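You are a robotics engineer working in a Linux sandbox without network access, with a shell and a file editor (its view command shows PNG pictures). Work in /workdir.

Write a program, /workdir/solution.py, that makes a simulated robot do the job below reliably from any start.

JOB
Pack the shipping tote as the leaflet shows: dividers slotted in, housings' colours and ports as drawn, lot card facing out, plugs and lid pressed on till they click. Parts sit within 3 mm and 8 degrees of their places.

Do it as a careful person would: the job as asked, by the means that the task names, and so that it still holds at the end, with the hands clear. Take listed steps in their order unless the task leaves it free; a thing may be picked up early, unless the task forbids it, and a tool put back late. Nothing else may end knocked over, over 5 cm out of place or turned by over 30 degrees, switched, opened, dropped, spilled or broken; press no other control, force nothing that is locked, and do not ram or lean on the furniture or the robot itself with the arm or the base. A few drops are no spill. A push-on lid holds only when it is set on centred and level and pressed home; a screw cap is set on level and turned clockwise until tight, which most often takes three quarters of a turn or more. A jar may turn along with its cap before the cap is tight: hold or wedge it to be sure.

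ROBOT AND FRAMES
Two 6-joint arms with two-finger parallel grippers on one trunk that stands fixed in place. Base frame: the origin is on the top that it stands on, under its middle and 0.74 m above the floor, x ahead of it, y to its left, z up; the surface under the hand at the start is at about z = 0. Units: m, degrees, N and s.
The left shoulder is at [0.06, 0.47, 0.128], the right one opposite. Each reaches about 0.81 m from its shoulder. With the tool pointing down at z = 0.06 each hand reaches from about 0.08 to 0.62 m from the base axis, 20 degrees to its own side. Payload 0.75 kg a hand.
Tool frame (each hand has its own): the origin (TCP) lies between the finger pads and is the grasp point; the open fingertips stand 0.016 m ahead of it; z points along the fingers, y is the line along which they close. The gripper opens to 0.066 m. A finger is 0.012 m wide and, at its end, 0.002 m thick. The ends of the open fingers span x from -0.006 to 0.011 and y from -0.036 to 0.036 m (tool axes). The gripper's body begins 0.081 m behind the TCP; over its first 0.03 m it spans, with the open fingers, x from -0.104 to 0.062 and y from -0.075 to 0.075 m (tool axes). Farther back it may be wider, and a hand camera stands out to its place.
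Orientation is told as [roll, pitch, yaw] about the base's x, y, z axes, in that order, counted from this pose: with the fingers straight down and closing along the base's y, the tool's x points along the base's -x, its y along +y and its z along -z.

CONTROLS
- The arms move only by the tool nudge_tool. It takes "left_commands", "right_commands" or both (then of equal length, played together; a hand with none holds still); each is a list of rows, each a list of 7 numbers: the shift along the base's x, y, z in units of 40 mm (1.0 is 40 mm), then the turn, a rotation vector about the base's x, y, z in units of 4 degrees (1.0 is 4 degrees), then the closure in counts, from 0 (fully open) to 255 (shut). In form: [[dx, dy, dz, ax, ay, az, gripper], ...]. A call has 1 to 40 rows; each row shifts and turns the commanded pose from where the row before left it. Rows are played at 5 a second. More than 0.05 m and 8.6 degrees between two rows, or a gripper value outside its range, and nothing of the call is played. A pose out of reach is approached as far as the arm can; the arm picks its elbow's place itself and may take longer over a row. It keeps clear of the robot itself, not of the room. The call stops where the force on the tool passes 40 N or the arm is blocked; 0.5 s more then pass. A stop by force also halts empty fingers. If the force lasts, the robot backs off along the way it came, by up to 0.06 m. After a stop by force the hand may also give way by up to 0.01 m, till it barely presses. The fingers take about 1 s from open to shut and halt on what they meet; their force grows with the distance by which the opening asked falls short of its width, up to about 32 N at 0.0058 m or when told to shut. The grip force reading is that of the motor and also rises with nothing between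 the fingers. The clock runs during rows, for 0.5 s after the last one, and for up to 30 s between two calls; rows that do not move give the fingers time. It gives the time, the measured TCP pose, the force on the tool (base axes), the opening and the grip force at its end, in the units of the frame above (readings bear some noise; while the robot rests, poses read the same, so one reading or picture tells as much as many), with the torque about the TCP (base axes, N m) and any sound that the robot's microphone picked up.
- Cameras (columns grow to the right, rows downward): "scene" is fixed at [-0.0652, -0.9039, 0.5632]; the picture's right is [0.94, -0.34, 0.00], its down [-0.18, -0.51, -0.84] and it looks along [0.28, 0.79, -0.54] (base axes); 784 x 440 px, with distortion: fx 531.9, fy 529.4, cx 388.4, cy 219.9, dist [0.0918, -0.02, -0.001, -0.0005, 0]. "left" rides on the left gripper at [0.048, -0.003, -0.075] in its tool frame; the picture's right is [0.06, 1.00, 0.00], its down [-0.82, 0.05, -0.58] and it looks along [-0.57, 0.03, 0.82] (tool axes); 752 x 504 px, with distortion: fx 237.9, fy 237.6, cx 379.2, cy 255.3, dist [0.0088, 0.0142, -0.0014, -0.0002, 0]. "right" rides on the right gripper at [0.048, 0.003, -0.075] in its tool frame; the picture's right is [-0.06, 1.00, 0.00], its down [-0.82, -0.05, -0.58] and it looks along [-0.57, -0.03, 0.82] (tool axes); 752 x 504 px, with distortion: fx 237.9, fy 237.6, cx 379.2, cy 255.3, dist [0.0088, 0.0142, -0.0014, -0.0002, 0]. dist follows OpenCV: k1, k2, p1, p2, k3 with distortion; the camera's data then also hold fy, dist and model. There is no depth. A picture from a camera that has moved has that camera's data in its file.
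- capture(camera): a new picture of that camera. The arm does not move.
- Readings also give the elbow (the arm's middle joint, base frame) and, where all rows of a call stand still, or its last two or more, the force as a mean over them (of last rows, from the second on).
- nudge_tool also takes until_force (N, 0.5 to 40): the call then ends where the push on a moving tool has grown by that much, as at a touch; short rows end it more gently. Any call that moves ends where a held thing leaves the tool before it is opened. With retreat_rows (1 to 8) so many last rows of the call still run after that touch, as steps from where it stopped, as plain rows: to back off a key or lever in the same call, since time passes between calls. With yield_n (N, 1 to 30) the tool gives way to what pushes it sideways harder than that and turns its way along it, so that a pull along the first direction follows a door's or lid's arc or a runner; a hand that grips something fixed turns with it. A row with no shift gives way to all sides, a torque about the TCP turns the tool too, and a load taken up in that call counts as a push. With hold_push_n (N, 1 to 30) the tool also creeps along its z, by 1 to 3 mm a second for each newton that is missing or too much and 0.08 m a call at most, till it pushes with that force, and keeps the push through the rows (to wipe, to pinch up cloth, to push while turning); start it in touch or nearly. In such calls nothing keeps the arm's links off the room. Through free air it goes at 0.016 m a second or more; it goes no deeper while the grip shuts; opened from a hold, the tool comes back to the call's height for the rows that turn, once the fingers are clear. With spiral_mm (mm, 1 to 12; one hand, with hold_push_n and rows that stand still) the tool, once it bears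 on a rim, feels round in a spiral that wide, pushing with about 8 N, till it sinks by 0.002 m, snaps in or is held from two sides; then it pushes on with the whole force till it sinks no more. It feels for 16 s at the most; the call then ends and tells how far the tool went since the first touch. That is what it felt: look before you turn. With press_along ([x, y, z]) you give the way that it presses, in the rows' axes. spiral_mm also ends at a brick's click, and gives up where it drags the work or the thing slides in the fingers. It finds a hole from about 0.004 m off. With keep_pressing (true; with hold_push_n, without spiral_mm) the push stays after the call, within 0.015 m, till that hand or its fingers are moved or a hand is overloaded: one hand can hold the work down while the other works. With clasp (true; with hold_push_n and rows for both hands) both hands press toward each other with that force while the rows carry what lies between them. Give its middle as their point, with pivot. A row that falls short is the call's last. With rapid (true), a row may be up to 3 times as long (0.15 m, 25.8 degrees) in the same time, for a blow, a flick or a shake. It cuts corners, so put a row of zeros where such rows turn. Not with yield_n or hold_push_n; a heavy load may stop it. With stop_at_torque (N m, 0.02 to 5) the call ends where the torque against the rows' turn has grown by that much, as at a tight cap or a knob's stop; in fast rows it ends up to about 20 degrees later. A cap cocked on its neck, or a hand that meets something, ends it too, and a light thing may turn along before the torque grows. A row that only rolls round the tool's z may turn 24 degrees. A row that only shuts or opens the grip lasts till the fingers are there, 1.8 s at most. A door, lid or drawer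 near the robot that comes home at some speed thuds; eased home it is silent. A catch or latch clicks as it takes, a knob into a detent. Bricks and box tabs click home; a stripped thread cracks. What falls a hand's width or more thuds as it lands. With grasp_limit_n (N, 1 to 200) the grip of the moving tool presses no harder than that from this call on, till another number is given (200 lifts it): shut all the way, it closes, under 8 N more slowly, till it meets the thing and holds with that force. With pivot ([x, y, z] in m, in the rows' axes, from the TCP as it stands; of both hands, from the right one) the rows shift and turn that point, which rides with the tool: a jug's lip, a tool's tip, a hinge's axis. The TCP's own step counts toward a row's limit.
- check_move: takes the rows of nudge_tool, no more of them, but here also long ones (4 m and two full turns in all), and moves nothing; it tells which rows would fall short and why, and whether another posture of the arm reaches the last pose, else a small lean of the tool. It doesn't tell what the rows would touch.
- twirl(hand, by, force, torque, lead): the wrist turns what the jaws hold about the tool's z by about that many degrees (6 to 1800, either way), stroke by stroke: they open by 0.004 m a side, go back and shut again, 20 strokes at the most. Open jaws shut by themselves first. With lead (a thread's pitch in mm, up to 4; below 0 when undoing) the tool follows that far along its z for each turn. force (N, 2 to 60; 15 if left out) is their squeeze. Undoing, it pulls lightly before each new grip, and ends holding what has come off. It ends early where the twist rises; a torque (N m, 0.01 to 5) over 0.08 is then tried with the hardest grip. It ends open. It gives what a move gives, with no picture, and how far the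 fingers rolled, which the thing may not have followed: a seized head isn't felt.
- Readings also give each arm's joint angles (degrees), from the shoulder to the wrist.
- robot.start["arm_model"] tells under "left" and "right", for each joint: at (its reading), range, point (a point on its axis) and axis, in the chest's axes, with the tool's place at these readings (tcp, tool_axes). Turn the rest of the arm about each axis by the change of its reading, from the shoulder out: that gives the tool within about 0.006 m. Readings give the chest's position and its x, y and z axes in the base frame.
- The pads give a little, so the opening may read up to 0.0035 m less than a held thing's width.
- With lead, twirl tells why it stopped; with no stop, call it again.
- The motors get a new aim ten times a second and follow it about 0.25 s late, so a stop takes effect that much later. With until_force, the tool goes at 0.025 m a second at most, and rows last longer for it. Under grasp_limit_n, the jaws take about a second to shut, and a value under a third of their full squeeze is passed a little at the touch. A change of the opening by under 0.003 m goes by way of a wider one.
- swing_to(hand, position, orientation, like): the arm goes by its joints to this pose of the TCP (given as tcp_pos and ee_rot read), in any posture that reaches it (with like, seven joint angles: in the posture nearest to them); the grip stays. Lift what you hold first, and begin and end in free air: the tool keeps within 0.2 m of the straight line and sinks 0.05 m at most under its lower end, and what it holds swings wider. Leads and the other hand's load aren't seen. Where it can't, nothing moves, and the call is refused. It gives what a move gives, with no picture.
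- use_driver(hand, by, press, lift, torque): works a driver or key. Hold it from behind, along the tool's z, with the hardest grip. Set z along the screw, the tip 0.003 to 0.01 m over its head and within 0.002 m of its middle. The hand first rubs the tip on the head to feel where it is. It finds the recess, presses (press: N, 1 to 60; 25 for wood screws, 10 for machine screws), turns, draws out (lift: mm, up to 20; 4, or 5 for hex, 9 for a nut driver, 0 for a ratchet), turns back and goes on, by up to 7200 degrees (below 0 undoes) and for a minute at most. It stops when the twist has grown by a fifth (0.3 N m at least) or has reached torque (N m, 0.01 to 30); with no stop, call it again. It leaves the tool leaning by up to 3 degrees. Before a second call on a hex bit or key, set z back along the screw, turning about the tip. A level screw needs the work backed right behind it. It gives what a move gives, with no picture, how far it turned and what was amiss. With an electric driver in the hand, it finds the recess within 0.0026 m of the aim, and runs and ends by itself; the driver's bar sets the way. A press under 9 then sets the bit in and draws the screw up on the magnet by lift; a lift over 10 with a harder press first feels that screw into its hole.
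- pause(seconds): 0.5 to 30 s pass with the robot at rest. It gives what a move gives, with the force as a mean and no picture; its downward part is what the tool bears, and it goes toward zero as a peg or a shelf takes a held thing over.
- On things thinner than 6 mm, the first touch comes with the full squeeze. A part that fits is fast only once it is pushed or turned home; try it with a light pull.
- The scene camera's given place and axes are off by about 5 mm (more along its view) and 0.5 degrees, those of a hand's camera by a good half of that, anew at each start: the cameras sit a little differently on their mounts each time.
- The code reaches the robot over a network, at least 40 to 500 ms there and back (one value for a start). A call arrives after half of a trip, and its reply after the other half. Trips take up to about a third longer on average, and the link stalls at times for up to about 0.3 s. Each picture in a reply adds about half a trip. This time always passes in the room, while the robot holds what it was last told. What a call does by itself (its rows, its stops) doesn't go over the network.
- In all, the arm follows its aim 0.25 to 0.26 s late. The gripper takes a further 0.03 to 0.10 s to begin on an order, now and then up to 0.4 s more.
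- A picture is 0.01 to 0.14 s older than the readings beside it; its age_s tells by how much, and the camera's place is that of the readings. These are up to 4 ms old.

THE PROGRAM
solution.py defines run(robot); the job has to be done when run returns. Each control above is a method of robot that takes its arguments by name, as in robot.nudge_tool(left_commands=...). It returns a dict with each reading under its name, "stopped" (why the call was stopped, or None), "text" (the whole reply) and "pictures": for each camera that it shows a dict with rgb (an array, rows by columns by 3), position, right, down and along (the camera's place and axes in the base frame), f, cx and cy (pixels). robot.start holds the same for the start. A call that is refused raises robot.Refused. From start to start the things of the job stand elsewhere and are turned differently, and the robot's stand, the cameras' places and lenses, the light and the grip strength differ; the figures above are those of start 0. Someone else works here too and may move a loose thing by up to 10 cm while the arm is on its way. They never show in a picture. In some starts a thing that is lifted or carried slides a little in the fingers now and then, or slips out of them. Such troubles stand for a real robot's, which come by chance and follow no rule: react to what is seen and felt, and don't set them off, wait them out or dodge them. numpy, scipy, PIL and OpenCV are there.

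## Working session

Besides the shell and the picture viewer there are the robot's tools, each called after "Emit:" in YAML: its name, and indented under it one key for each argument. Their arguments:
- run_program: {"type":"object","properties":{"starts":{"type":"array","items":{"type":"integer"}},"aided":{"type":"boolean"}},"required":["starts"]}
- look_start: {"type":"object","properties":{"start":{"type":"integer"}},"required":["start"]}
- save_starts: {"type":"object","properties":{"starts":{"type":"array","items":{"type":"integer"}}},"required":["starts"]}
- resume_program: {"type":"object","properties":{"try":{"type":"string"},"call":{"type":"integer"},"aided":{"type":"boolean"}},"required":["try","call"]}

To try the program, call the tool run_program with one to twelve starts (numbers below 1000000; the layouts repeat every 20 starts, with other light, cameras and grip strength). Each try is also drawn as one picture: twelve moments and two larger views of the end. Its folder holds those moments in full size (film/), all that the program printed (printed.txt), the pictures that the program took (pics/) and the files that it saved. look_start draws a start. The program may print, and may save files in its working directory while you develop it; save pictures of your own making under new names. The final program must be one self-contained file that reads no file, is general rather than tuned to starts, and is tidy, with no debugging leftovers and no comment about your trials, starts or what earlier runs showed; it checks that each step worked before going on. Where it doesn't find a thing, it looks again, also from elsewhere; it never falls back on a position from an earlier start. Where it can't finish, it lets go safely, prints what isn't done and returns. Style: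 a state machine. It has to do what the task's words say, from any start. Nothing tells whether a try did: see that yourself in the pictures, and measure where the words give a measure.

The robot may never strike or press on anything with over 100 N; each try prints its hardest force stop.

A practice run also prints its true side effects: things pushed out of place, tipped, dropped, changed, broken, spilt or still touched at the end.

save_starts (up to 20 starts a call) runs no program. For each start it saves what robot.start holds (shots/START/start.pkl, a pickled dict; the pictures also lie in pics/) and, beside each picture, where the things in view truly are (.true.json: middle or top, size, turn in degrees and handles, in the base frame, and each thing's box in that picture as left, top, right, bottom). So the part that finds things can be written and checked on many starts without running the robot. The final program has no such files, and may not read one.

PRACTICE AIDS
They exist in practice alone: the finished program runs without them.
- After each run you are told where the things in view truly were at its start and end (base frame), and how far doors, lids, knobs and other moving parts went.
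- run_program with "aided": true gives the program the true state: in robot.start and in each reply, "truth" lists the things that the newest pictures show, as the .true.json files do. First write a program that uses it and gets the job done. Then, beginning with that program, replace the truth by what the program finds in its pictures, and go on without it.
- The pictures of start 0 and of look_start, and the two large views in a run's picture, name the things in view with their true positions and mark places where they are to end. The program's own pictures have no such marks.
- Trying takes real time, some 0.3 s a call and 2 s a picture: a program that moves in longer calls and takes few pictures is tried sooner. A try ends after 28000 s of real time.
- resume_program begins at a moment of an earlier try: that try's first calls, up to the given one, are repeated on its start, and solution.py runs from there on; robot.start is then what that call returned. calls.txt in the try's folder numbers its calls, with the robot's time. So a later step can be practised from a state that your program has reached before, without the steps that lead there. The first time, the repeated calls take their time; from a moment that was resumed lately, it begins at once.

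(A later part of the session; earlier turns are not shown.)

```bash
cd /workdir && python3 - <<'P'
import glob,re,collections
C=collections.Counter()
for f in sorted(glob.glob('runs/02[3-5]_*/log.txt')+glob.glob('runs/03*/log.txt')):
    L=open(f).read().split('\n');no=collections.defaultdict(list)
    for i,l in enumerate(L):
        if 'notsits' in l and 'FAIL' not in L[i-1]:
            w=L[i-1].split();no[l.split('notsits')[1]].append('%s/%s'%(w[2],w[3]))
        if 'CHECK' in l:
            for k,v in no.items(): print(f[5:16],l[:18],k,v)
            no.clear()
P
```

```text
023_start23 611 CHECK True 16  long divider [0. 0.] ['0.92/91']
023_start23 611 CHECK True 16  short divider [38.  0.] ['0.96/86']
023_start24 673 CHECK True 16  short divider [38.  0.] ['0.85/69']
023_start24 673 CHECK True 16  short divider [-38.   0.] ['0.91/83']
023_start33 666 CHECK True 1  lid [0. 0.] ['0.94/82']
023_start37 758 CHECK False 16  plug [-13.  33.] ['0.85/17', '0.87/33', '0.74/25']
023_start37 758 CHECK False 16  purple housing [ 0. 33.] ['0.61/34', '0.64/18', '0.65/15']
024_start30 669 CHECK True 16  short divider [38.  0.] ['0.87/77']
024_start37 562 CHECK True 16  short divider [-38.   0.] ['0.86/87']
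024_start37 562 CHECK True 16  short divider [38.  0.] ['0.89/75']
024_start38 546 CHECK True 16  short divider [38.  0.] ['0.97/78']
025_start32 534 CHECK True 16  long divider [0. 0.] ['0.92/97']
025_start36 543 CHECK False 16  lot card [  0.  -80.2] ['1.00/21', '0.98/47', '0.98/42', '1.00/23', '1.00/24']
025_start44 559 CHECK True 16  short divider [38.  0.] ['0.78/62']
025_start44 559 CHECK True 16  short divider [-38.   0.] ['0.89/72']
030_start46 391 CHECK True 1  lot card [  0.  -80.2] ['0.98/47']
031_start30 885 CHECK True 16  short divider [-38.   0.] ['1.00/35']
031_start30 885 CHECK True 16  short divider [38.  0.] ['0.81/73', '0.76/47']
037_start50 551 CHECK True 16  short divider [38.  0.] ['0.81/74']
037_start50 551 CHECK True 16  lot card [  0.  -80.2] ['0.86/37', '0.74/40']
037_start52 558 CHECK True 16  short divider [38.  0.] ['0.89/86']
037_start53 538 CHECK True 16  short divider [-38.   0.] ['0.92/79']
037_start54 482 CHECK True 1  lot card [  0.  -80.2] ['0.84/47', '0.93/41', '0.98/44', '0.92/34', '0.97/39']
037_start54 507 CHECK False 16  lot card [  0.  -80.2] ['0.91/43', '0.82/14', '0.41/7', '0.94/45', '1.00/44', '1.00/37', '0.92/36', '0.86/12']
037_start54 533 CHECK True 16  lot card [  0.  -80.2] ['0.93/39']
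037_start56 684 CHECK True 16  short divider [38.  0.] ['0.92/85']
037_start57 522 CHECK True 16  lot card [  0.  -80.2] ['0.84/37', '0.81/43']
037_start58 601 CHECK True 16  short divider [38.  0.] ['0.74/53', '0.99/96', '0.79/55']
037_start59 527 CHECK True 16  lot card [  0.  -80.2] ['0.86/38', '0.89/42']
```

```bash
cd /workdir && cat src/50_arm.py; sed -n '/^def housing/,$p' src/20_shapes.py
```

```text
# ---------------------------------------------------------------------- arms

SHOULDERS = {"left": np.array([0.06, 0.47, 0.128]), "right": np.array([0.06, -0.47, 0.128])}
WIDEST = 0.066


class Trouble(Exception):
    """A move or a check went wrong, so the step has to be taken up anew."""


@dataclass(eq=False)
class Load(Thing):
    """A part in the hand: its pose in tool axes, that pose's covariance and the opening."""
    doubt: np.ndarray = None
    width: float = 0.0


def camera_pose(picture):
    return frame(np.c_[picture["right"], picture["down"], picture["along"]], picture["position"])


class Arm:
    """Moves one arm by its joints and makes up for their friction.

    A joint stays put until its command is PLAY ahead of it; its slack, from -1 to 1,
    tells how much of that play is taken up, and on which side.
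    """
    LOW = np.array([-170, -100, 26, -150, 8, -172]) * DEG
    HIGH = np.array([170, 68, 172, 150, 123, 172]) * DEG
    PLAY = np.array([0.15, 0.72, 0.27, 0.13, 0.15, 0.12]) * DEG
    STIFFNESS = np.array([43, 265, 227, 78, 37, 10])
    SAG = np.array([0, 0, 0.3, 0, 0, 0]) * DEG
    FRICTION = 1.7

    def __init__(self, robot, name, calibration):
        self.robot, self.name, self.calibration = robot, name, calibration
        self.shoulder = SHOULDERS[name]
        self.clicks = 0
        self.mishaps = []
        self._read(robot.start)
        self.aim = self.q - self.SAG
        self.asked_opening = WIDEST
        picture = robot.start["pictures"][name]
        self.given_mount = inverse(forward(self.shoulder, self.q)) @ camera_pose(picture)
        self.mount = self.given_mount
        self.held = None

    def _read(self, reply):
        angles = Rotation.from_euler("xyz", reply[f"{self.name}_ee_rot"], degrees=True)
        pose = frame(angles.as_matrix(), reply[f"{self.name}_tcp_pos"]) @ DOWNWARD
        self.q = backward(self.shoulder, pose)
        self.opening = reply[f"{self.name}_width"]
        self.squeeze = reply[f"{self.name}_grip_force"]
        self.force = np.array(reply[f"{self.name}_wrist_force"])
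        self.clicks += any(sound in reply.get("text", "") for sound in ("click", "snap"))

    @property
    def tool(self):
        return self.calibration.tool(self.name, self.q)

    @property
    def solids(self):
        tool = self.tool
        return [(tool, solid) for solid in HAND_SOLIDS + finger_solids(self.opening)]

    @property
    def slack(self):
        return np.clip((self.aim + self.SAG - self.q) / self.PLAY, -1, 1)

    @property
    def lost_load(self):
        return bool(self.held) and (self.opening < 0.45 * self.held.width or self.squeeze < 2)

    @property
    def moment(self):
        """How hard the tool pushes down, as a torque at the shoulder."""
        return self.force[2] * length(self.tool[:2, 3] - self.shoulder[:2])

    @property
    def touches(self):
        return self.moment > self.FRICTION

    @property
    def burdened(self):
        return self.moment < -1.3 * self.FRICTION

    def posture(self, pose):
        return self.calibration.posture(self.name, pose)

    def nearest(self, pose, margin=0.0):
        """The posture for a pose, with the tool leaning where the arm is too short for it."""
        axis = unit(np.cross(pose[:3, 2], pose[:3, 3] - self.shoulder))
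        for angle in np.arange(40) * DEG:
            q = self.posture(turned_about(pose, pose[:3, 3], axis * angle))
            if q[2] > self.LOW[2] + margin:
                break
        return np.clip(q, self.LOW, self.HIGH)

    def mishaps_near(self, q):
        return sum(abs(q - posture).max() < 10 * DEG for posture in self.mishaps)

    def allows(self, q):
        return bool((q > self.LOW).all() and (q < self.HIGH).all()) and self.mishaps_near(q) < 2

    def _play(self, aims, **options):
        """Takes the command through these postures; tells why it stopped, if it did."""
        closure = float(np.clip(255 * (1 - self.asked_opening / WIDEST), 0, 255))
        rows = []
        for aim in aims:
            step = difference(forward(self.shoulder, aim), forward(self.shoulder, self.aim))
            count = int(max(length(step[:3]) / 0.049, length(step[3:]) / (8.5 * DEG))) + 1
            rows += [np.r_[step[:3] / 0.04 / count, step[3:] / (4 * DEG) / count,
                           closure].tolist()] * count
            self.aim = aim
        for first in range(0, len(rows), 40):
            commands = {f"{self.name}_commands": rows[first:first + 40]}
            try:
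                reply = self.robot.nudge_tool(**commands, **options)
            except self.robot.Refused as refusal:
                self.aim = self.q - self.SAG
                raise Trouble(f"the {self.name} arm refused a move: {refusal}") from refusal
            self._read(reply)
            stopped = reply["stopped"] or "out of reach" in reply["text"] and "it fell short"
            if stopped:
                self.aim = self.q - self.SAG
            if self.lost_load:
                raise Trouble(f"the {self.held.shape.name} slipped out of the fingers")
            if stopped:
                return stopped
        return None

    def _paced(self, postures, speed):
        """A posture for each row along a way, slower at its ends."""
        way = np.vstack([self.q] + [np.linspace(a, b, 5)[1:]
                                    for a, b in zip([self.q] + postures, postures)])
        poses = [forward(self.shoulder, q) for q in way]
        steps = np.array([difference(b, a) for a, b in zip(poses, poses[1:])])
        rows = np.maximum(length(steps[:, :3]) * 5 / speed, length(steps[:, 3:]) / (7.5 * DEG))
        done = np.r_[0, np.cumsum(rows + 1e-9)]
        shares = np.cumsum([0.4] + [1] * int(done[-1] + 0.2) + [0.4])
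        return np.array([np.interp(shares / shares[-1] * done[-1], done, joint)
                         for joint in way.T]).T

    def follow(self, postures, speed=0.2, relaxed=False):
        """Moves freely through postures, given as the joints are to read."""
        slack = np.where(relaxed, 0, self.slack)
        start, last, aims = self.q, self.q, []
        for q in self._paced(list(postures), speed):
            slack = np.clip(slack + (q - last) / (0.04 * DEG), -1, 1)
            aims.append(q - self.SAG + slack * self.PLAY)
            last = q
        stopped = self._play(aims + aims[-1:])
        if stopped:
            self.mishaps.append(last)
            raise Trouble(f"the {self.name} arm was stopped: {stopped}")
        stuck = (self.q - start) * slack < 0.04 * DEG
        self.aim = self.q - self.SAG + np.where(stuck, self.slack, slack) * self.PLAY

    def line(self, start, goal):
        """Postures along the straight way between two poses."""
        step = difference(goal, start)
        shares = np.linspace(0, 1, int(length(step[:3]) / 0.02) + 2)[1:]
        return [self.nearest(shift(*step[:3] * s) @ turned_about(start, start[:3, 3], step[3:] * s))
                for s in shares]

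    def move(self, goal, speed=0.1):
        self.follow(self.line(self.tool, goal), speed)

    def miss(self, goal, point):
        """How far a point of the tool has yet to go, and the tool to turn."""
        return difference(goal @ shift(*point), self.tool @ shift(*point))

    def _nudged(self, goal, point, height):
        """A posture that brings a point of the tool to its goal, if need be by a slight lean.

        The heavy joints move in jerks, so they stay as they are while the wrist can
        make up for them and the point is within that height of its goal.
        """
        miss = self.miss(goal, point)
        wrist = self.miss(goal, (0, 0, -HAND))
        out = unit(self.tool[:2, 3] - self.shoulder[:2])
        stretch = abs(wrist[:2] @ out) > 3 * MM
        swing = abs(wrist[:2] @ (-out[1], out[0])) > 3 * MM
        free = np.array([swing, stretch or abs(miss[2]) > height, stretch, True, True, True])
        weights = np.array([1, 1, free[1], 0.01, 0.01, 0.2])
        rates = jacobian(self.shoulder, backward(self.shoulder, self.tool), point)[:, free]
        q = self.q.copy()
        step = 0.75 * np.linalg.lstsq(weights[:, None] * rates, weights * miss, rcond=None)[0]
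        q[free] += step / max(abs(step).max() / (8 * DEG), 1)
        return np.clip(np.where(abs(q - self.q) > 0.035 * DEG, q, self.q), self.LOW, self.HIGH)

    def settle(self, goal, point=(0, 0, 0), across=0.8 * MM, height=1.5 * MM, twist=DEG, tries=6):
        """Works a point of the tool to its goal, within these tolerances, or to a touch."""
        for _ in range(tries):
            miss = self.miss(goal, point)
            if length(miss[:3]) > 0.04:
                raise Trouble(f"the {self.name} hand is far from where it should be")
            if self.touches and miss[2] < 0:
                return
            if (length(miss[:2]) < across and abs(miss[2]) < height and abs(miss[5]) < twist
                    and length(miss[3:5]) < 1.5 * DEG):
                return
            self.follow([self._nudged(goal, point, height)], 0.025)

    def grip(self, opening):
        self.asked_opening = opening
        self._play([self.aim] * 2)

    def dipped(self, q, depth):
        """The posture that is so much lower by the shoulder joint alone."""
        return q - np.eye(6)[1] * depth / jacobian(self.shoulder, q)[2, 1]

    def undipped(self, goal, depth):
        """The pose from which a dip of this depth leads to a goal."""
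        return self.calibration.tool(self.name, self.dipped(self.posture(goal), -depth))

    def dip(self, depth):
        """Goes down a little by one joint, so that the others' friction has no say."""
        self.follow([self.dipped(self.q, depth)], 0.02, relaxed=np.arange(6) != 1)

    def touch_down(self, depth):
        """Dips by up to this depth, and stays in light touch with what it meets."""
        floor = self.tool[2, 3] - depth
        for _ in range(6):
            if not self.touches and self.tool[2, 3] > floor + 0.5 * MM:
                self.dip(min(self.tool[2, 3] - floor, 2 * MM))
        if self.touches:
            self.ease(self.force[2] - 2)

    def roll_to(self, angle):
        """Turns the last joint alone to a reading."""
        for _ in range(2):
            if abs(self.q[5] - angle) > 0.4 * DEG:
                self.follow([np.r_[self.q[:5], angle]])

    def push(self, newtons, point, depth):
        """Bears straight down with a point of the tool, on what may give way by a depth."""
        torques = -newtons * jacobian(self.shoulder, backward(self.shoulder, self.tool), point)[2]
        lead = torques / self.STIFFNESS + np.sign(torques) * self.PLAY * np.eye(6)[1]
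        pushing = self.dipped(self.q, depth) - self.SAG + lead
        self._play([*np.linspace(self.aim, pushing, 7)[1:], pushing])
        self._play(np.linspace(self.aim, self.q - self.SAG, 4)[1:])

    def bear(self, newtons, depth, **options):
        """Creeps down, for long enough to go so deep, until the tool pushes with this force."""
        rows = 6 + int(max(depth, 0) / 0.0024)
        self._play([self.aim] * rows, hold_push_n=newtons, press_along=[0, 0, -1], **options)
        self.aim = self.q - self.SAG

    def press(self, newtons, depth, **options):
        self.bear(newtons, depth, **options)
        self.ease(max(self.force[2] - 2, 0))

    def wipe(self, step, newtons):
        """Goes level by a step, in short rows, while it pushes down with this force."""
        goal = self.tool[:3, 3] + step
        for _ in range(2):
            rest, start = (goal - self.tool[:3, 3]) * (1, 1, 0), forward(self.shoulder, self.aim)
            shares = np.r_[0, 0, np.linspace(0, 1, int(length(rest) / 0.004) + 2)]
            self._play([backward(self.shoulder, shift(*rest * share) @ start) for share in shares],
                       hold_push_n=newtons, press_along=[0, 0, -1])

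    def ease(self, newtons):
        """Takes back the lead of the command that a push has left."""
        rest = self.aim
        self.aim = rest - newtons * jacobian(self.shoulder, self.q)[2] / self.STIFFNESS
        self._play([rest])

def housing(name, colour):
    body = Block((-30, 30), (-14, 14), (0, 22))
    port = circle(PORT[0] / MM, 22, 4.4, lighter=-1, painted=True)
    grips = [Grip(standing(0, 0, 90 * DEG, 11 * MM), 60 * MM, 2 * MM, 2)]
    for x in (0, -18, 18):
        at = shift(x * MM, 0, 11 * MM)
        grips += [Grip(at, 28 * MM, -4 * MM, 4 * bool(x)),
                  Grip(at @ turn_x(90 * DEG), 22 * MM, -5 * MM, 4 * bool(x))]
    mark = Mark(UP, patch((-15, -11), (-2, 2), (22, 22)), patch((8, 15), (-3, 3), (22, 22)))
    return Shape(name, colour, body, np.concatenate([body.edges(colour), port]), [body], grips, 1,
                 (np.eye(4), turn_x(90 * DEG), turn_y(90 * DEG)), mark, axle=(1, 0, 0))


def plug():
    solids = [Drum(4, (0, 6)), Drum(7.5, (6, 8.5)), Drum(6.75, (8.5, 21))]
    outline = {"inner": RED, "not_outer": RED}
    edges = [circle(0, 21, 6.75, inner=RED, painted=True), circle(0, 8.2, 7.5, **outline),
             circle(0, 6.2, 7.5, -UP, **outline), circle(0, 0.2, 3.9, -UP, **outline),
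             solids[0].flanks(RED), solids[2].flanks(RED)]
    nips = [Grip(shift(z=19 * MM), 13.5 * MM, 1.5 * MM), Grip(shift(z=3 * MM), 8 * MM, 1.5 * MM),
            Grip(shift(z=10.5 * MM) @ turn_x(90 * DEG), 21 * MM, -MM)]
    return Shape("plug", RED, Block((-6, 6), (-6, 6), (4, 21)), np.concatenate(edges), solids,
                 [Grip(shift(z=15.5 * MM), 13.5 * MM, 4 * MM)], 12,
                 (np.eye(4), turn_y(93 * DEG), turn_y(np.pi)), axle=(0, 1, 0), nips=nips)


def lid():
    body = Block((-116, 116), (-68, 68), (7, 10))
    handle, skirt = Block((-35, 35), (-9, 9), (10, 27)), Block((-111, 111), (-63, 63), (0, 7))
    return Shape("lid", BLUE, body, body.edges(BLUE), [body, handle, skirt],
                 [Grip(shift(z=20 * MM), 18 * MM, 5 * MM)], 2, axle=(1, 0, 0))


def tote():
    body = Block((-116, 116), (-68, 68), (0, 50))
    holder = Block((-36, 36), (-85.8, -68), (0, 20))
    walls = [Block((112 * s, 116 * s), (-68, 68), (0, 50)) for s in (1, -1)]
    walls += [Block((-116, 116), (64 * s, 68 * s), (0, 50)) for s in (1, -1)]
    holder_edges = holder.edges(YELLOW)
    top_rim = (holder_edges["at"][:, 1] < -0.07) & (holder_edges["at"][:, 2] > 0.0195)
    edges = [body.edges(NEUTRAL), holder_edges[top_rim],
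             Block((-112.4, 112.4), (-64.35, 64.35), (9, 50)).mouth(),
             Block((-30.9, 30.9), (-82.1, -78.3), (2, 20)).mouth()]
    foam = Block((-112, 112), (-64, 64), (0, 9))
    return Shape("tote", NEUTRAL, body, np.concatenate(edges), walls + [holder, foam])


def obstacle(name, body, colour=ANY):
    return Shape(name, colour, body, body.edges(colour), [body])


PORT = np.array([-13, 0, 22]) * MM
TOTE, PLUG, LID = tote(), plug(), lid()
LONG_DIVIDER = plate("long divider", (222, 3, 32), notches((-38, 38), (19, 29)),
                     (0, -60, 60), (24, 55, 80))
SHORT_DIVIDER = plate("short divider", (126, 3, 32), notches([0], (3, 13)), (19, -19), (15, 45))
GREEN_BAND = Mark(np.array([0, -1.0, 0]), patch((-24, 24), (-1, -1), (27, 39)),
                  patch((-24, 24), (-1, -1), (0, 16)), GREEN)
CARD = plate("lot card", (60, 2, 40), GREEN_BAND, (0, -17, 17), [18], 3.5, WHITE | GREEN, 1)
PURPLE_HOUSING = housing("purple housing", PURPLE)
ORANGE_HOUSING = housing("orange housing", ORANGE)
PARTS = (LONG_DIVIDER, SHORT_DIVIDER, CARD, PURPLE_HOUSING, ORANGE_HOUSING, PLUG, LID)
GUIDES = [obstacle("guide", Block((x - 4, x + 4), (y - 4, y + 4), (9, 41)))
          for x, y in [*product((-38, 38), (-63, 63)), (-111, 0), (111, 0)]]
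LEAFLET = obstacle("leaflet", Block((0, 2), (-210, 210), (0, 300)), WHITE)
LEAFLET_LEAN = turn_y(30 * DEG)
WALL = obstacle("wall behind the leaflet", Block((210, 500), (-1000, 1000), (0, 1000)))

FINGERTIP = np.array([3.2, 0, 16]) * MM


def finger_edges(opening):
    """The straight parts of the fingers' outlines, in tool axes."""
    parts = []
    for s in (1, -1):
        for start, end, side in (((8, 0, 16), (-0.5, 0, 16), (0, -s, 0)),
                                 ((-2.7, 0.4, 11), (-24.2, 6.47, -48), (0, -s, 0)),
                                 ((9.5, 3.2, 13), (15.34, 15.94, -16), (1, 0, 0))):
            ends = (np.array([start, end]) * MM + (0, opening / 2, 0)) * (1, s, 1)
            parts.append(line(*ends, -UP, side, inner=DARK, lighter=-1, painted=True))
    return np.concatenate(parts)


def finger_hulls(opening):
    """Convex sets of points that enclose the fingers, in tool axes."""
    wedge = list(product((-1.5, 9), (0, 2), [16])) + list(product((-28, 23), (5, 33), [-55]))
    knuckle = [(x, y, z) for y in (4, 26) for x, z in
               ((30, -44), (31, -60), (20, -75), (0, -90), (-30, -90), (-30, -55))]
    return [(np.array(hull) * MM + (0, opening / 2, 0)) * (1, s, 1)
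            for hull in (wedge, knuckle) for s in (1, -1)]


def finger_points(opening):
    """Points on the fingers' skin, in tool axes."""
    back = np.r_[0:20:4, 20:40:5, 40:75:10]
    rim = [np.c_[x, y, 16 - back] for x in (-2.5 - 0.35 * back, 4 - 0.08 * back, 9 + 0.2 * back)
           for y in (0.1 * back, np.minimum(2 + 0.44 * back, 26))]
    return np.vstack([(np.vstack(rim) * MM + (0, opening / 2, 0)) * (1, s, 1) for s in (1, -1)])


def finger_solids(opening):
    """Steps that enclose both fingers, in tool axes."""
    half = opening / 2 / MM
    return [Block((-3 - 0.35 * back, 9 + 0.2 * back), (-wide, wide), (16 - back, 16 - front))
            for front, back in ((0, 10), (10, 22), (22, 40), (40, 97))
            for wide in [half + min(2 + 0.44 * back, 26)]]


HAND_SOLIDS = [Block((-44, 24), (-75, 75), (-111, -81)), Block((24, 62), (-15, 15), (-98, -70)),
               Block((-125, -44), (-24, 24), (-158, -95)), Block((-48, 28), (-32, 32), (-225, -111))]
HAND_POINTS = np.vstack([solid.skeleton(0.03) for solid in HAND_SOLIDS])
```

```bash
cd /workdir && cat > dev/cardrel.py <<'P'
import sys;sys.path.insert(0,'/workdir/dev')
from rp import *
import os
np.set_printoptions(precision=1,suppress=True,linewidth=200)
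for run in sys.argv[1:]:
    if not os.path.exists('/workdir/runs/%s/rec.pkl'%run): continue
    L=recs(run)
    def st(n):
        r=L[n][2];T={t['name']:t for t in r.get('truth',[])}
        if 'lot card' not in T or 'shipping tote' not in T: return None
        to=T['shipping tote'];c=np.array(to['centre'])*1e3;a=np.radians(to['yaw']);R=np.array([[np.cos(a),np.sin(a),0],[-np.sin(a),np.cos(a),0],[0,0,1]])
        t=T['lot card'];x=np.array(t['centre'])*1e3;return R,np.r_[(R@(x-c))[:2]-(0,8.9),x[2]]-(0,-80.2,28),t['tilt']
    for n in range(1,len(L)-4):
        s=st(n)
        if s is None or np.linalg.norm(s[1])>9: continue
        for h in('left','right'):
            a,b=L[n-1][2],L[n][2]
            if a[h+'_width']<0.002 and b[h+'_width']>0.003 and a[h+'_grip_force']>5:
                R=s[0];e=st(n+3)
                print(run[:3],run[9:],n,'F',R@a[h+'_wrist_force'],'->',R@b[h+'_wrist_force'],'move',R@(np.array(b[h+'_tcp_pos'])-a[h+'_tcp_pos'])*1e3,'w%.1f'%(b[h+'_width']*1e3),'y%.1f'%st(n-1)[1][1],'tilt',st(n-1)[2],s[2],e and e[2])
P
python3 dev/cardrel.py $(cd runs; ls -d 02[3-5]_* 037_*)
```

```text
023 20 502 F [-3.  -1.2  0.9] -> [-0.4 -0.5  0.7] move [1.7 0.3 0.3] w6.6 y-0.0 tilt 1 0 0Traceback (most recent call last):
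  File "/workdir/dev/cardrel.py", line 18, in <module>
    if a[h+'_width']<0.002 and b[h+'_width']>0.003 and a[h+'_grip_force']>5:
       ~^^^^^^^^^^^^
KeyError: 'left_width'
```

```bash
cd /workdir && python3 - <<'P'
s=open('dev/cardrel.py').read()
s=s.replace("    def st(n):","    for n in range(1,len(L)): L[n]=(L[n][0],L[n][1],{**L[n-1][2],**L[n][2]})\n    def st(n):")
open('dev/cardrel.py','w').write(s)
P
python3 dev/cardrel.py $(cd runs; ls -d 02[3-5]_* 037_*)
```

```text
023 20 502 F [-3.  -1.2  0.9] -> [-0.4 -0.5  0.7] move [1.7 0.3 0.3] w6.6 y-0.0 tilt 1 0 0
023 21 573 F [ 2.6  1.3 -0.4] -> [1.8 1.  0.8] move [-0.7 -0.6  0.3] w6.4 y0.6 tilt 1 0 0
023 22 645 F [-2.5 -0.8 -0.3] -> [ 0.2  0.2 -0.2] move [0.4 0.2 0. ] w8.4 y-0.1 tilt 0 0 0
023 23 602 F [ 1.  -0.6  1.8] -> [ 1.4 -0.2  1.2] move [-0.  -1.  -1.6] w8.7 y0.3 tilt 1 0 0
023 24 665 F [1.4 1.7 0.5] -> [-1.4 -0.5  0.2] move [-1.1 -1.7  0.3] w8.3 y0.5 tilt 0 0 0
023 26 673 F [-0.9 -0.2  3.1] -> [ 0.4  0.3 -1.4] move [ 1.3 -1.2  0.1] w8.4 y0.9 tilt 0 0 0
023 27 656 F [-1.2 -0.1  1.8] -> [1.2 0.2 0.1] move [ 0.5 -0.9  0.3] w10.4 y0.1 tilt 1 0 0
023 28 505 F [1.5 0.7 1.5] -> [ 1.4 -0.3 -0.6] move [ 0.5 -1.1 -0.1] w8.5 y-0.7 tilt 1 0 0
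023 33 616 F [ 2.9 -0.1 -0.2] -> [ 1.1  0.2 -0.2] move [ 0.4 -1.5  0.1] w11.2 y-0.2 tilt 1 0 0
023 37 687 F [-3.2  1.3 -0.3] -> [ 1.5 -1.1  0.6] move [-0.4 -2.  -1.1] w10.2 y0.1 tilt 1 0 0
024 25 531 F [2.6 1.4 1.2] -> [ 0.4 -1.1  0.2] move [-0.5 -1.2 -0.3] w8.5 y0.1 tilt 1 0 0
024 29 616 F [-1.4 -1.5 -0.9] -> [1.2 0.9 0.5] move [ 0.7  0.3 -0.3] w8.8 y1.0 tilt 1 0 0
024 30 661 F [-0.9  0.1  1. ] -> [-0.7 -0.2 -1.2] move [ 0.1 -2.8  0.2] w8.8 y0.0 tilt 1 0 0
024 31 552 F [-1.2 -0.8  0.1] -> [1.1 0.5 0.1] move [ 0.3 -0.5  0.1] w8.7 y0.4 tilt 0 0 0
024 32 568 F [-3.9  0.3  2.9] -> [ 0.3 -0.2 -0.6] move [ 2.8 -1.2  0.7] w6.5 y0.8 tilt 2 6 0
024 35 572 F [-1.8 -1.8  2.5] -> [-0.7 -0.4  0.9] move [ 0.1 -0.1  0.1] w8.5 y0.4 tilt 0 0 0
024 36 577 F [2.7 2.3 2.7] -> [0.6 1.2 0.6] move [ 1.  -1.9 -0.3] w6.6 y-0.3 tilt 0 1 0
024 36 595 F [ 0.6 -2.7 -0.1] -> [ 2.   0.7 -1.5] move [-372.6   32.8   56.9] w65.9 y-0.5 tilt 0 0 0
024 37 552 F [-1.6 -0.   2. ] -> [-0.5 -0.7  0.7] move [ 0.4 -1.1 -0.2] w8.4 y0.3 tilt 1 0 0
024 38 536 F [ 1.   2.  -1.1] -> [0.3 0.1 1.8] move [-0.1 -0.2  0.4] w8.5 y1.3 tilt 0 0 0
024 39 531 F [ 1.6 -0.6  2.7] -> [-2.4 -1.2 -0.5] move [-1.3  0.5  1.4] w6.8 y0.3 tilt 1 0 0
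025 20 511 F [0.8 0.2 3.1] -> [ 1.   0.  -0.9] move [-0.2 -0.1  0.1] w8.7 y-0.1 tilt 2 0 0
025 32 520 F [-1.4 -1.1  0. ] -> [-1.3 -0.5  0.6] move [ 0.8 -0.1  0.7] w6.5 y0.1 tilt 1 0 0
025 35 545 F [-2.9 -1.2  4.3] -> [ 0.6  0.1 -0.2] move [ 1.3 -0.3  0.1] w8.8 y0.4 tilt 0 0 0
025 36 513 F [2.9 2.1 4.8] -> [ 0.1 -1.3  1.1] move [-0.6 -2.7  0.5] w6.6 y-0.3 tilt 0 8 8
025 36 570 F [2.2 3.3 0.4] -> [ 0.2  0.5 -0.2] move [-1.3 -1.7  0.2] w11.3 y-0.3 tilt 0 0 0
025 41 600 F [ 0.5 -0.3  0.1] -> [ 1.   0.1 -0.2] move [-0.3 -1.9  0. ] w6.4 y0.6 tilt 1 1 4
025 42 721 F [-0.9 -0.7  1. ] -> [-2.6  0.3  0.4] move [-0.5  0.1  0. ] w14.5 y-0.3 tilt 1 0 0
025 43 558 F [-0.1  0.1 -0.1] -> [1.8 0.  0.8] move [-0.  -1.1 -0.2] w6.8 y0.3 tilt 1 5 5
025 44 551 F [2.3 1.  3.5] -> [ 0.8 -0.1  0.7] move [ 0.4 -0.4 -0.2] w6.5 y-1.0 tilt 1 0 0
037 50 535 F [-1.1 -0.   1.3] -> [ 0.1  0.4 -0.7] move [ 0.  -0.2  0.1] w10.2 y0.4 tilt 1 0 0
037 51 575 F [-0.8  0.6  2.2] -> [ 0.7 -1.8  1.3] move [ 0.  -0.2 -0.2] w12.2 y0.1 tilt 0 0 0
037 52 542 F [-3.2 -0.4  2. ] -> [-0.1 -0.5 -0.3] move [ 2.6 -0.4  0.7] w10.2 y1.0 tilt 1 0 0
037 53 529 F [-0.1  0.1 -1. ] -> [-0.  -0.8 -0.2] move [ 0.1 -0.7  0.2] w10.1 y-0.8 tilt 1 0 0
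037 54 464 F [-1.  -3.8  5.6] -> [-0.3  1.   0.7] move [-0.4  1.9 -0.1] w8.5 y0.7 tilt 0 7 8
037 54 524 F [-1.5 -1.2  1.5] -> [-0.7 -2.4  0.1] move [ 0.6 -0.   0. ] w10.9 y0.7 tilt 2 0 0
037 55 551 F [-3.8 -2.8  4.1] -> [-1.5  0.1 -0.7] move [ 1.  -0.7  0.4] w10.3 y0.7 tilt 0 0 0
037 56 676 F [1.2 3.  1.3] -> [-0.7  0.3 -0.1] move [-0.3 -1.3  0.7] w6.5 y-0.3 tilt 0 4 4
037 56 696 F [ 0.5  1.8 -1.1] -> [ 1.9  1.3 -1. ] move [-388.6  104.5   63. ] w66.0 y-1.3 tilt 4 4 4
037 57 508 F [-1.9 -0.2 -0.3] -> [-2.1 -0.2  1. ] move [ 0.2 -0.7  0. ] w10.3 y-0.4 tilt 1 0 0
037 58 585 F [-0.3  1.   0.1] -> [ 0.4  1.3 -0.4] move [-0.3 -0.5  1.4] w12.2 y-0.1 tilt 0 0 0
037 59 513 F [-0.1 -0.7 -0.8] -> [1.4 0.5 0.8] move [ 0.1 -0.2  0.1] w8.8 y-0.7 tilt 1 0 0
```

```bash
cd /workdir && sed -n 60,200p dev/rp.py; cat > dev/k14.py <<'P'
# k14 RUN... : card fits in the tote against the truth
import sys;sys.path.insert(0,'/workdir/dev')
from rp import *
import pickle
np.set_printoptions(precision=1,suppress=True,linewidth=200)
ims=[];lab=[]
for run in sys.argv[1:]:
    L=recs(run);log=open('/workdir/runs/%s/log.txt'%run).read().split('\n')
    n0=[int(l.split()[0]) for l in log if 'CHOOSE' in l and ' lot ' in l][0]
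    n1=[int(l.split()[0]) for l in log if 'CHOOSE' in l and ' lid' in l][0]
    m=loadrun(run);m.KEEP=lambda k:False;f=m.resting_match
    def h(v,t,c,screens):
        r=f(v,t,c,screens)
        if t.shape is m.CARD and sys._getframe(1).f_code.co_name=='measure_packed':
            T={t['name']:t for l in L[n0:v.n+1] for t in l[2].get('truth',[])};to=T['shipping tote'];a=np.radians(to['yaw'])
            y=np.array([-np.sin(a),np.cos(a),0])@(np.array(T['lot card']['centre'])-to['centre'])*1e3-8.9+80.2
            tote=m.G['p'].scene.tote;P=m.inverse(tote)@r.pose
            print(run[9:],v.n,'eye',m.apply(m.inverse(t.pose),v.eye)*1e3,'%.2f %.2f %d'%(r.share,r.weakest,r.count),r.good(),'top %.1f foot %.1f'%tuple(m.apply(P,[(0,0,.04),(0,0,0)])[:,1]*1e3+80.2),'TRUE mid %.1f tilt %d'%(y,T['lot card']['tilt']))
            x=m.Thing(t.shape,r.pose);x.screens=screens;ims.append(zoom(m,v,[x],300,25));lab.append('%s %d %.2f %d'%(run[9:],v.n,r.share,r.count))
        return r
    m.resting_match=h;replay(m,run,n1,since=n0+1)
mont(ims[:30],6,'/workdir/v/m.png',1,lab[:30])
P
rm -f v/m.png; time python3 dev/k14.py 037_start5{0,4,6,7,9,1,2,3,5,8}
```

```text
        if len(seen)<2: continue
        at=seen['at'];P=lambda x:v.project(m.apply(pose,x));px=P(at);n=m.unit(P(at+1e-5*seen['run'])-px)[:,::-1]*(1,-1)
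        n*=np.sign(((P(at+1e-5*outward)-px)*n).sum(1))[:,None]
        gaps,found=v._match(seen,px,n,np.full(len(px),2.5))
        for p,gp,f in zip(px,gaps,found):
            cv2.circle(im,tuple((((p+.5)*s-.5)*16).astype(int).tolist()),14 if s<2 else 24,(0,0,255) if not f else (0,255,0) if abs(gp)<1.1 else (0,255,255) if gp>0 else (255,128,0),-1,cv2.LINE_AA,4)
    return im
def zoom(m,v,things,out=420,margin=15,g=.7,on=None):
    px=np.clip(v.project(things[0].corners if on is None else on),0,v.size);c=(px.min(0)+px.max(0))/2;r=(px.max(0)-px.min(0)).max()/2+margin;s=min(out/(2*r),6)
    im=show(m,v,things,s,g);return cv2.getRectSubPix(im,(out,out),tuple(((c+.5)*s).tolist()))
from mont import mont
def fits(run,ns,out=330,path=None,m=None,tote=False,margin=15):
    "zoomed pictures of the part fits made at these calls"
    m=m or load(path or f'/workdir/runs/{run}/solution.py');m.KEEP=lambda n:False;ims=[];lab=[];f=m.View.fit
    def g(v,edges,guess,cov,screens=(),*a,**k):
        r=f(v,edges,guess,cov,screens,*a,**k)
        sh=[s for s in m.PARTS+((m.TOTE,) if tote else ()) if s.edges is edges]
        if v.n in ns and sh:
            t=m.Thing(sh[0],r.pose);t.screens=screens;ims.append(zoom(m,v,[t],out,margin));lab.append('%d %.2f'%(v.n,r.share))
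        return r
    m.View.fit=g
    try: replay(m,run,max(ns))
    except m.Trouble: pass
    m.View.fit=f
    return ims,lab
def pic(run,n):
    L=recs(run);F=[f for f in picfiles(run) if '/000_' not in f];assert L[n][0]=='capture'
    return gam(cv2.imread(F[sum(l[0]=='capture' for l in L[:n])]))
def truth(L,n,*names,ymax=0.2):
    return ' | '.join('%s %s y%d t%d z%s'%(t['name'].split()[0],np.rint(np.array(t['centre'])*1e3).astype(int),t['yaw'],t['tilt'],np.rint(np.array(t['foot_top_z'])*1e3).astype(int)) for t in L[n][2].get('truth',[]) if any(x in t["name"] for x in names) and t["centre"][1]<ymax)
def loadrun(run,new=False):
    "the run's own program, or the present source with the run's dev part"
    s=open(f'/workdir/runs/{run}/solution.py').read().replace("'unsure'*t.unsure","'unsure'*bool(t.unsure)")
    if new: s=open('/workdir/dev/core.py').read()+s[s.index('import pickle as _pk'):]
    open('/tmp/sol_%s.py'%run,'w').write(s);return load('/tmp/sol_%s.py'%run)
def state(run,n,new=False,keep=None):
    "replays up to call n and what the program then computes"
    m=loadrun(run,new);m.KEEP=lambda k:k in (keep or (n,));return m,replay(m,run,n,since=min(keep or (n,)))
def overlay(run,n,s=1):
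    m,p=state(run,n);v=m.VIEWS[n];sc=p.scene
    return show(m,v,[m.Thing(m.TOTE,sc.tote)]+[a.held.within(a.tool) for a in sc.arms if a.held],s)
def patch(m,*names):
    "take these functions (or Class.method) from the present source"
    import core as C,inspect,textwrap
    for nm in names:
        cls,_,nm=nm.rpartition('.');d={}
        exec(textwrap.dedent(inspect.getsource(getattr(getattr(C,cls) if cls else C,nm))),m.__dict__,d);setattr(getattr(m,cls) if cls else m,nm,d[nm])
50 538 eye [-42.6  -1.1 177.3] 1.00 1.00 39 True top -0.5 foot -0.2 TRUE mid 0.0 tilt 0
50 541 eye [-11.6  42.1 212.1] 0.67 0.80 8 False top 0.3 foot -4.0 TRUE mid 0.0 tilt 0
50 543 eye [ 25.9  44.1 208.9] 0.00 0.41 0 False top 5.6 foot 0.0 TRUE mid 0.0 tilt 0
50 545 eye [-11.9 -38.  213. ] 0.86 0.77 37 True top -0.5 foot 3.9 TRUE mid 0.0 tilt 0
50 548 eye [-17.4 -29.9 196.1] 0.74 0.76 40 True top -0.1 foot 4.2 TRUE mid 0.0 tilt 0
50 551 eye [ -40.7 -105.4  176.2] 0.98 0.97 49 True top -1.7 foot 2.8 TRUE mid 0.0 tilt 0
54 467 eye [-42.8  -2.9 175.5] 0.82 0.76 47 True top -4.7 foot -2.8 TRUE mid -2.5 tilt 8
54 470 eye [ 36.7  -8.1 218.4] 0.93 0.84 41 True top -4.6 foot -2.9 TRUE mid -2.5 tilt 8
54 473 eye [ 72.3 -24.5 183. ] 0.98 0.98 44 True top -4.4 foot -1.7 TRUE mid -2.5 tilt 8
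54 476 eye [107.  -27.1 177. ] 0.92 0.93 34 True top -4.4 foot -1.9 TRUE mid -2.5 tilt 8
54 479 eye [106.6 -32.7 166.9] 0.97 0.98 39 True top -4.3 foot -1.5 TRUE mid -2.5 tilt 8
54 482 eye [  21.2 -234.5  186.3] 0.86 0.90 12 True top -1.7 foot -1.0 TRUE mid -2.5 tilt 8
54 485 eye [ 37.6  69.  194.5] 0.88 0.77 45 True top -3.8 foot -1.9 TRUE mid -2.5 tilt 8
54 488 eye [-39.1  43.  204.9] 0.89 0.85 16 True top -3.9 foot -1.9 TRUE mid -2.5 tilt 8
54 490 eye [114.1  41.6 211.5] 0.59 0.69 13 True top -0.7 foot -4.6 TRUE mid -2.5 tilt 8
54 492 eye [ 34.2  -7.6 211.9] 0.94 0.78 45 True top -4.6 foot -2.8 TRUE mid -2.5 tilt 8
54 495 eye [ 74.7 -19.4 184.3] 1.00 1.00 44 True top -4.3 foot -1.6 TRUE mid -2.5 tilt 8
54 498 eye [107.1 -22.2 176.8] 1.00 1.00 37 True top -4.4 foot -1.6 TRUE mid -2.5 tilt 8
54 501 eye [107.2 -27.3 166.5] 0.92 0.93 36 True top -4.4 foot -1.9 TRUE mid -2.5 tilt 8
54 504 eye [  20.8 -230.5  187.4] 0.86 0.90 12 True top -6.5 foot -0.5 TRUE mid -2.5 tilt 8
54 507 eye [ 98.2 204.6 178.3] 0.00 0.00 0 False top -0.0 foot -0.0 TRUE mid -2.5 tilt 8
54 527 eye [ 45.3   3.4 185.2] 1.00 1.00 20 True top 0.3 foot 0.1 TRUE mid 0.7 tilt 0
54 530 eye [ 35.5  68.7 196.9] 0.93 0.83 39 True top 0.2 foot 3.9 TRUE mid 0.7 tilt 0
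54 533 eye [ 36.8  -5.3 201.9] 0.91 0.82 21 True top 0.7 foot 0.2 TRUE mid 0.7 tilt 0
56 679 eye [ 17.   -8.9 185.1] 1.00 1.00 20 True top -2.4 foot -1.1 TRUE mid -1.3 tilt 4
56 682 eye [-13.3 111.2 209. ] 1.00 1.00 38 True top -2.4 foot -1.5 TRUE mid -1.3 tilt 4
57 511 eye [-45.    2.7 175.9] 1.00 1.00 20 True top -0.3 foot -0.1 TRUE mid -0.4 tilt 0
57 514 eye [ -3.6  41.5 206.4] 0.00 0.41 0 False top 5.6 foot 0.0 TRUE mid -0.4 tilt 0
57 516 eye [ -4.2 -39.  209.3] 0.86 0.76 38 True top -0.2 foot 2.8 TRUE mid -0.4 tilt 0
57 519 eye [ -9.8 -40.5 203.1] 0.81 0.64 43 True top 0.1 foot 4.2 TRUE mid -0.4 tilt 0
57 522 eye [ -15.  -112.2  174.9] 0.96 0.95 45 True top -0.6 foot -0.0 TRUE mid -0.4 tilt 0
59 516 eye [ -2.9  -3.6 178.4] 1.00 1.00 20 True top -0.5 foot -0.2 TRUE mid -0.7 tilt 0
59 519 eye [  6.7  41.3 205.4] 0.00 0.48 0 False top 5.6 foot 0.0 TRUE mid -0.7 tilt 0
59 521 eye [  2.1 -40.  209.8] 0.86 0.85 38 True top -0.4 foot 4.0 TRUE mid -0.7 tilt 0
59 524 eye [ -4.3 -42.1 199.5] 0.89 0.73 42 True top -0.7 foot 4.1 TRUE mid -0.7 tilt 0
59 527 eye [   2.4 -108.8  171.3] 0.78 0.80 43 True top -2.2 foot 2.4 TRUE mid -0.7 tilt 0
51 578 eye [-45.4  -3.2 175.7] 1.00 1.00 20 True top -0.1 foot -0.1 TRUE mid 0.1 tilt 0
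51 581 eye [ 11.4  42.7 209.9] 0.50 0.71 5 False top 0.2 foot -3.8 TRUE mid 0.1 tilt 0
51 583 eye [-80.8  76.5 213.2] 0.00 0.00 0 False top 0.0 foot 0.0 TRUE mid 0.1 tilt 0
51 585 eye [  8.3 -40.3 213.2] 0.67 0.64 24 True top -0.6 foot 2.4 TRUE mid 0.1 tilt 0
52 545 eye [-61.5  -4.4 157.6] 1.00 1.00 21 True top 0.7 foot 0.3 TRUE mid 1.0 tilt 0
52 550 eye [  8.9  39.2 202.3] 0.33 0.63 3 False top 1.8 foot -1.8 TRUE mid 1.0 tilt 0
52 553 eye [ 38.8  40.6 198.7] 0.00 0.22 0 False top 5.6 foot 0.0 TRUE mid 1.0 tilt 0
52 556 eye [-80.5  73.3 198.1] 0.00 0.00 0 False top 0.0 foot 0.0 TRUE mid 1.0 tilt 0
52 558 eye [-107.   -15.9  182.2] 0.92 0.93 35 True top 0.4 foot 0.1 TRUE mid 1.0 tilt 0
53 532 eye [ 40.4   2.3 174.6] 1.00 1.00 34 True top -1.1 foot 0.2 TRUE mid -0.8 tilt 0
53 535 eye [ 10.9 118.2 207.6] 1.00 1.00 37 True top -0.5 foot -0.5 TRUE mid -0.8 tilt 0
55 554 eye [-42.1  -2.8 180.7] 0.90 0.92 28 True top 0.7 foot -0.5 TRUE mid -0.5 tilt 0
55 557 eye [ 16.7  42.9 211.5] 0.83 0.83 15 True top 0.9 foot -2.3 TRUE mid -0.5 tilt 0
58 588 eye [-45.5  -6.1 176.9] 1.00 1.00 20 True top -0.3 foot -0.2 TRUE mid -0.1 tilt 0
58 591 eye [-29.1 103.7 214.4] 0.96 0.92 22 True top -0.4 foot -0.3 TRUE mid -0.1 tilt 0
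real	0m45.677s
user	0m45.398s
sys	0m0.400s
```

```bash
cd /workdir && python3 - <<'P'
import glob,collections
for b in ('023','024','025','037'):
    C=collections.Counter()
    for f in sorted(glob.glob('runs/%s_*/log.txt'%b)):
        for l in open(f):
            if 'CHOOSE' in l: k=l.split()[3][:4];k='hous' if k in('purp','oran') else k
            if 'SEAT' in l: C[k,'True' in l.split()[2]]+=1
    print(b,' '.join('%s %d/%d'%(k,C[k,False],C[k,True]) for k in('long','shor','hous','plug','lot','lid(')))
P
./lg 037_start52 164 207 130; ./lg 037_start57 170 192 130
```

```text
023 long 1/10 shor 1/20 hous 4/61 plug 7/60 lot 4/10 lid( 0/9
024 long 0/10 shor 0/20 hous 6/60 plug 0/60 lot 1/10 lid( 2/10
025 long 1/8 shor 0/16 hous 5/48 plug 0/48 lot 5/9 lid( 1/8
037 long 1/10 shor 1/20 hous 6/60 plug 0/60 lot 6/10 lid( 0/10
164 tote left 1.00 151 [ 0.6 0.1 -0.2 0. -0. 0.1]
164 packed 1.00 93 [ 0.1 -0.4 0.9 0.6 0. -0. ] 
164 CHECK True 1
164 CHOOSE t=251 purp(194,-318,8 y-45) [ 0. 33.] right cost 0.6 lean 3 
167 measure right 0.87 86 [-3.1 3.2 2.1 0.2 -0. 0.3] 
169 measure right 0.88 119 [ 0. -0.1 1. 0.1 -0.2 0. ] 
171 grip 27.3
173 at [ 3.3 -0.3 54.1 0. -1.5 0.2] F [-1.2 -4.3 -1.1] w27.3 
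174 tote right 0.98 167 [ 1.6 -0.6 0.7 -0.1 -0.2 -0. ]
174 held right 0.95 124 [ 0.5 -0.2 1. -0.7 -0.5 -0. ] 
175 at [-1.4 0.6 13.4 0.2 -0. -0.3] F [0.5 0.3 0.3] w27.0 
176 tote right 0.98 130 [-0. -0.1 0.4 0. 0. 0. ]
176 held right 0.95 123 [ 0. -0. 0.1 -0.1 0.1 -0. ] 
177 at [-1.2 0.4 10.1 0. -0.2 -0.2] F [-0.4 1.1 -0.4] w27.0 
178 at [-1.1 -1. 7.3 -0.4 -0.1 0.1] F [0.5 0.6 0.7] w27.0 
179 at [ 0.4 -0.8 5.9 -0.3 -0.5 0.2] F [-1.1 -0.9 -0.9] w27.0 
180 at [ 0.5 0.1 6.5 -0.1 -0.5 -0.1] F [ 1.6 3.9 -1.6] w27.0 
181 at [ 0.3 0.8 7.1 0. -0.4 -0.1] F [ 0.6 2.8 -1.7] w27.0 
182 at [-1.6 0.8 8. 0.1 0.1 0. ] F [ 1.5 4.1 -1.7] w27.0 
183 at [-0.7 1.6 5.8 -0.1 -0.1 -0.1] F [ 0.9 -1.4 -0.3] w27.0 
184 at [-1.3 1.9 5.1 -0.2 -0.1 -0.4] F [-1. -3.8 4.7] w27.3 
185 at [-1.8 1.3 4.7 -0.3 -0.2 -0.4] F [-1.4 -4.7 7.6] w27.0 
185 SEAT False {'feel': False}
186 at [ 1.4 0.9 45.9 -0.2 -1.2 -0. ] F [-0.2 0.8 -2.6] w27.0 
187 tote right 0.99 171 [ 0.6 0.1 -0.1 0. -0. 0. ]
187 held right 0.85 111 [-0.6 -0.1 0.1 -0.2 1.7 0.1] 
188 at [ 0.6 0.4 15.6 -0. 0.6 -0.1] F [-0.6 1.2 -0.8] w27.0 
189 tote right 0.95 127 [ 0. -0.1 0.3 0. 0. -0. ]
189 held right 0.85 110 [-0.3 -0. -0.1 -0. 1.5 -0. ] 
190 at [ 1. -0.6 9.5 -0.1 0.4 0. ] F [-0.4 -4.4 -1.4] w27.0 
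191 at [-0.1 -0.5 9.2 -0.1 0.5 0. ] F [-0.4 -3.2 -1.1] w27.0 
192 at [-1.2 -0.3 9.5 -0.1 0.7 0. ] F [-0.2 -2.6 -0.4] w27.0 
193 at [-1.7 0.7 4.9 0.1 0.7 0.1] F [-0.8 -0.7 -0.3] w27.0 
194 at [-1.4 0.7 4.4 0.1 0.6 0.2] F [-1. -1.2 3.5] w27.0 
195 at [-1.3 0.6 4.5 -0. 0.5 0.2] F [-1. -2.6 7.9] w27.0 
195 SEAT False {'feel': False}
196 at [ 2.7 0. 43.6 -0.1 -1.2 0.2] F [ 0.8 0.4 -2.5] w27.0 
197 tote right 0.99 167 [ 0.9 -0. 0. 0. -0. 0. ]
197 held right 0.85 110 [-0.5 0. -0.1 -0. 1.2 0. ] 
198 at [-0.7 0.4 16.8 -0.1 0.3 0. ] F [ 0.2 0. -0.3] w27.0 
199 tote right 0.96 134 [ 0.2 -0.2 0.3 0. 0. 0. ]
199 held right 0.87 113 [-0.3 -0. -0.2 0. 1.2 -0. ] 
200 at [-0.7 -0.4 11.3 -0.1 0.6 -0.1] F [0.5 0. 0.1] w27.0 
201 at [ 0.8 0.3 6.4 -0. 0.1 -0.1] F [-1.2 -3.2 -1.7] w27.0 
202 at [ 1.2 -1.1 7.1 -0.3 -0.1 -0.2] F [ 0.5 0.5 -2. ] w27.0 
203 at [-1.7 1.1 8. 0.2 0.6 -0.2] F [ 1.7 2.9 -1. ] w27.0 
204 at [-0.7 0.1 8.1 -0. 0.4 -0.3] F [ 0.2 2.9 -1.3] w27.0 
205 at [-0.6 -0.2 3.7 -0.2 0.1 -0.1] F [-0.5 -1.9 0.2] w27.0 
206 at [-0.6 -0.1 3.6 -0.2 0.1 0. ] F [-1. -4.9 2.8] w27.0 
207 at [-0.3 0. 1.3 -0.2 -0.2 0. ] F [-0.5 -1.9 3.7] w27.0 
170 tote right 0.93 326 [-1. -0.6 -0.2 -0. -0. 0. ]
170 held right 0.93 121 [-0.6 -0. 0.6 -0.2 -0.3 0.1] 
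171 at [ 1. 0.1 14.2 0.2 -0. 0.1] F [0.2 0.6 0.6] w27.2 
172 tote right 0.91 324 [-0.3 -0. -0.1 0. -0. -0. ]
172 held right 1.00 101 [-0.1 -0.1 -0.1 -0. 0.1 -0.1] 
173 at [ 1.5 -0.1 10. 0.3 0.2 0.1] F [-0.6 -0.2 -0.2] w27.2 
174 at [ 0.1 -1.3 7.5 -0.1 0.4 -0.1] F [-1.6 -2.7 -0.3] w27.2 
175 at [ 0.7 -0.2 7.2 0.1 0.2 -0.1] F [-1.3 -2.3 -0.4] w27.2 
176 at [ 0.2 0.1 7.4 0.1 0.3 -0.1] F [ 0.2 -1.4 -1. ] w27.2 
177 at [-1.7 0.2 7.2 0.2 0.7 0.3] F [-2.2 -2.5 -1.6] w27.2 
178 at [-1. 0.5 6.8 0.3 0.5 -0.1] F [-1.1 -1.5 -0.6] w27.2 
179 at [-1.8 1.1 5.8 0.4 0.7 -0.1] F [1. 0.5 0.1] w27.2 
180 at [-2.3 1.6 5.3 0.4 0.8 -0.1] F [-1.3 -2.5 5.5] w27.2 
181 at [-2.4 1.9 4.8 0.4 0.8 -0. ] F [-2.2 -2.2 10. ] w27.2 
181 SEAT False {'feel': False}
182 at [ 1. 0.2 42.6 -0.6 -0.9 -0.1] F [ 1. 0.6 -2.9] w27.2 
183 tote right 0.91 337 [ 0.1 -0.2 -0.2 0. -0. 0.1]
183 held right 1.00 130 [-0.1 0.1 0.1 0.1 0.2 0.1] 
184 at [ 0.7 -0.2 16.5 0.1 0.1 -0.1] F [-0.7 -0.1 0.2] w27.2 
185 tote right 0.92 335 [ 0.1 0.4 0.3 0. -0. -0. ]
185 held right 0.94 101 [-0.1 -0.1 0. -0.1 0.3 -0.1] 
186 at [ 0.5 -0.9 9.6 -0.1 0.3 -0.1] F [-1.1 -0.4 -1. ] w27.2 
187 at [-0.6 0.4 8.6 0.3 0.4 0.1] F [-0.9 -1.2 -0.6] w27.2 
188 at [-1.2 -0.3 5.7 0.1 0.4 0. ] F [-0.9 -0.8 -0.5] w27.2 
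189 at [-0.1 -0.1 2.4 -0. 0.3 0.1] F [ 0.8 0.3 -0.6] w27.2 
190 at [-0. -0.7 -0. -0.2 0.2 -0. ] F [ 0.7 0.4 12. ] w27.2 push
191 at [-0.2 -0.7 0. -0.3 0.2 0.1] F [0.6 0.8 4.3] w27.2 push
191 SEAT True {'feel': False}
```

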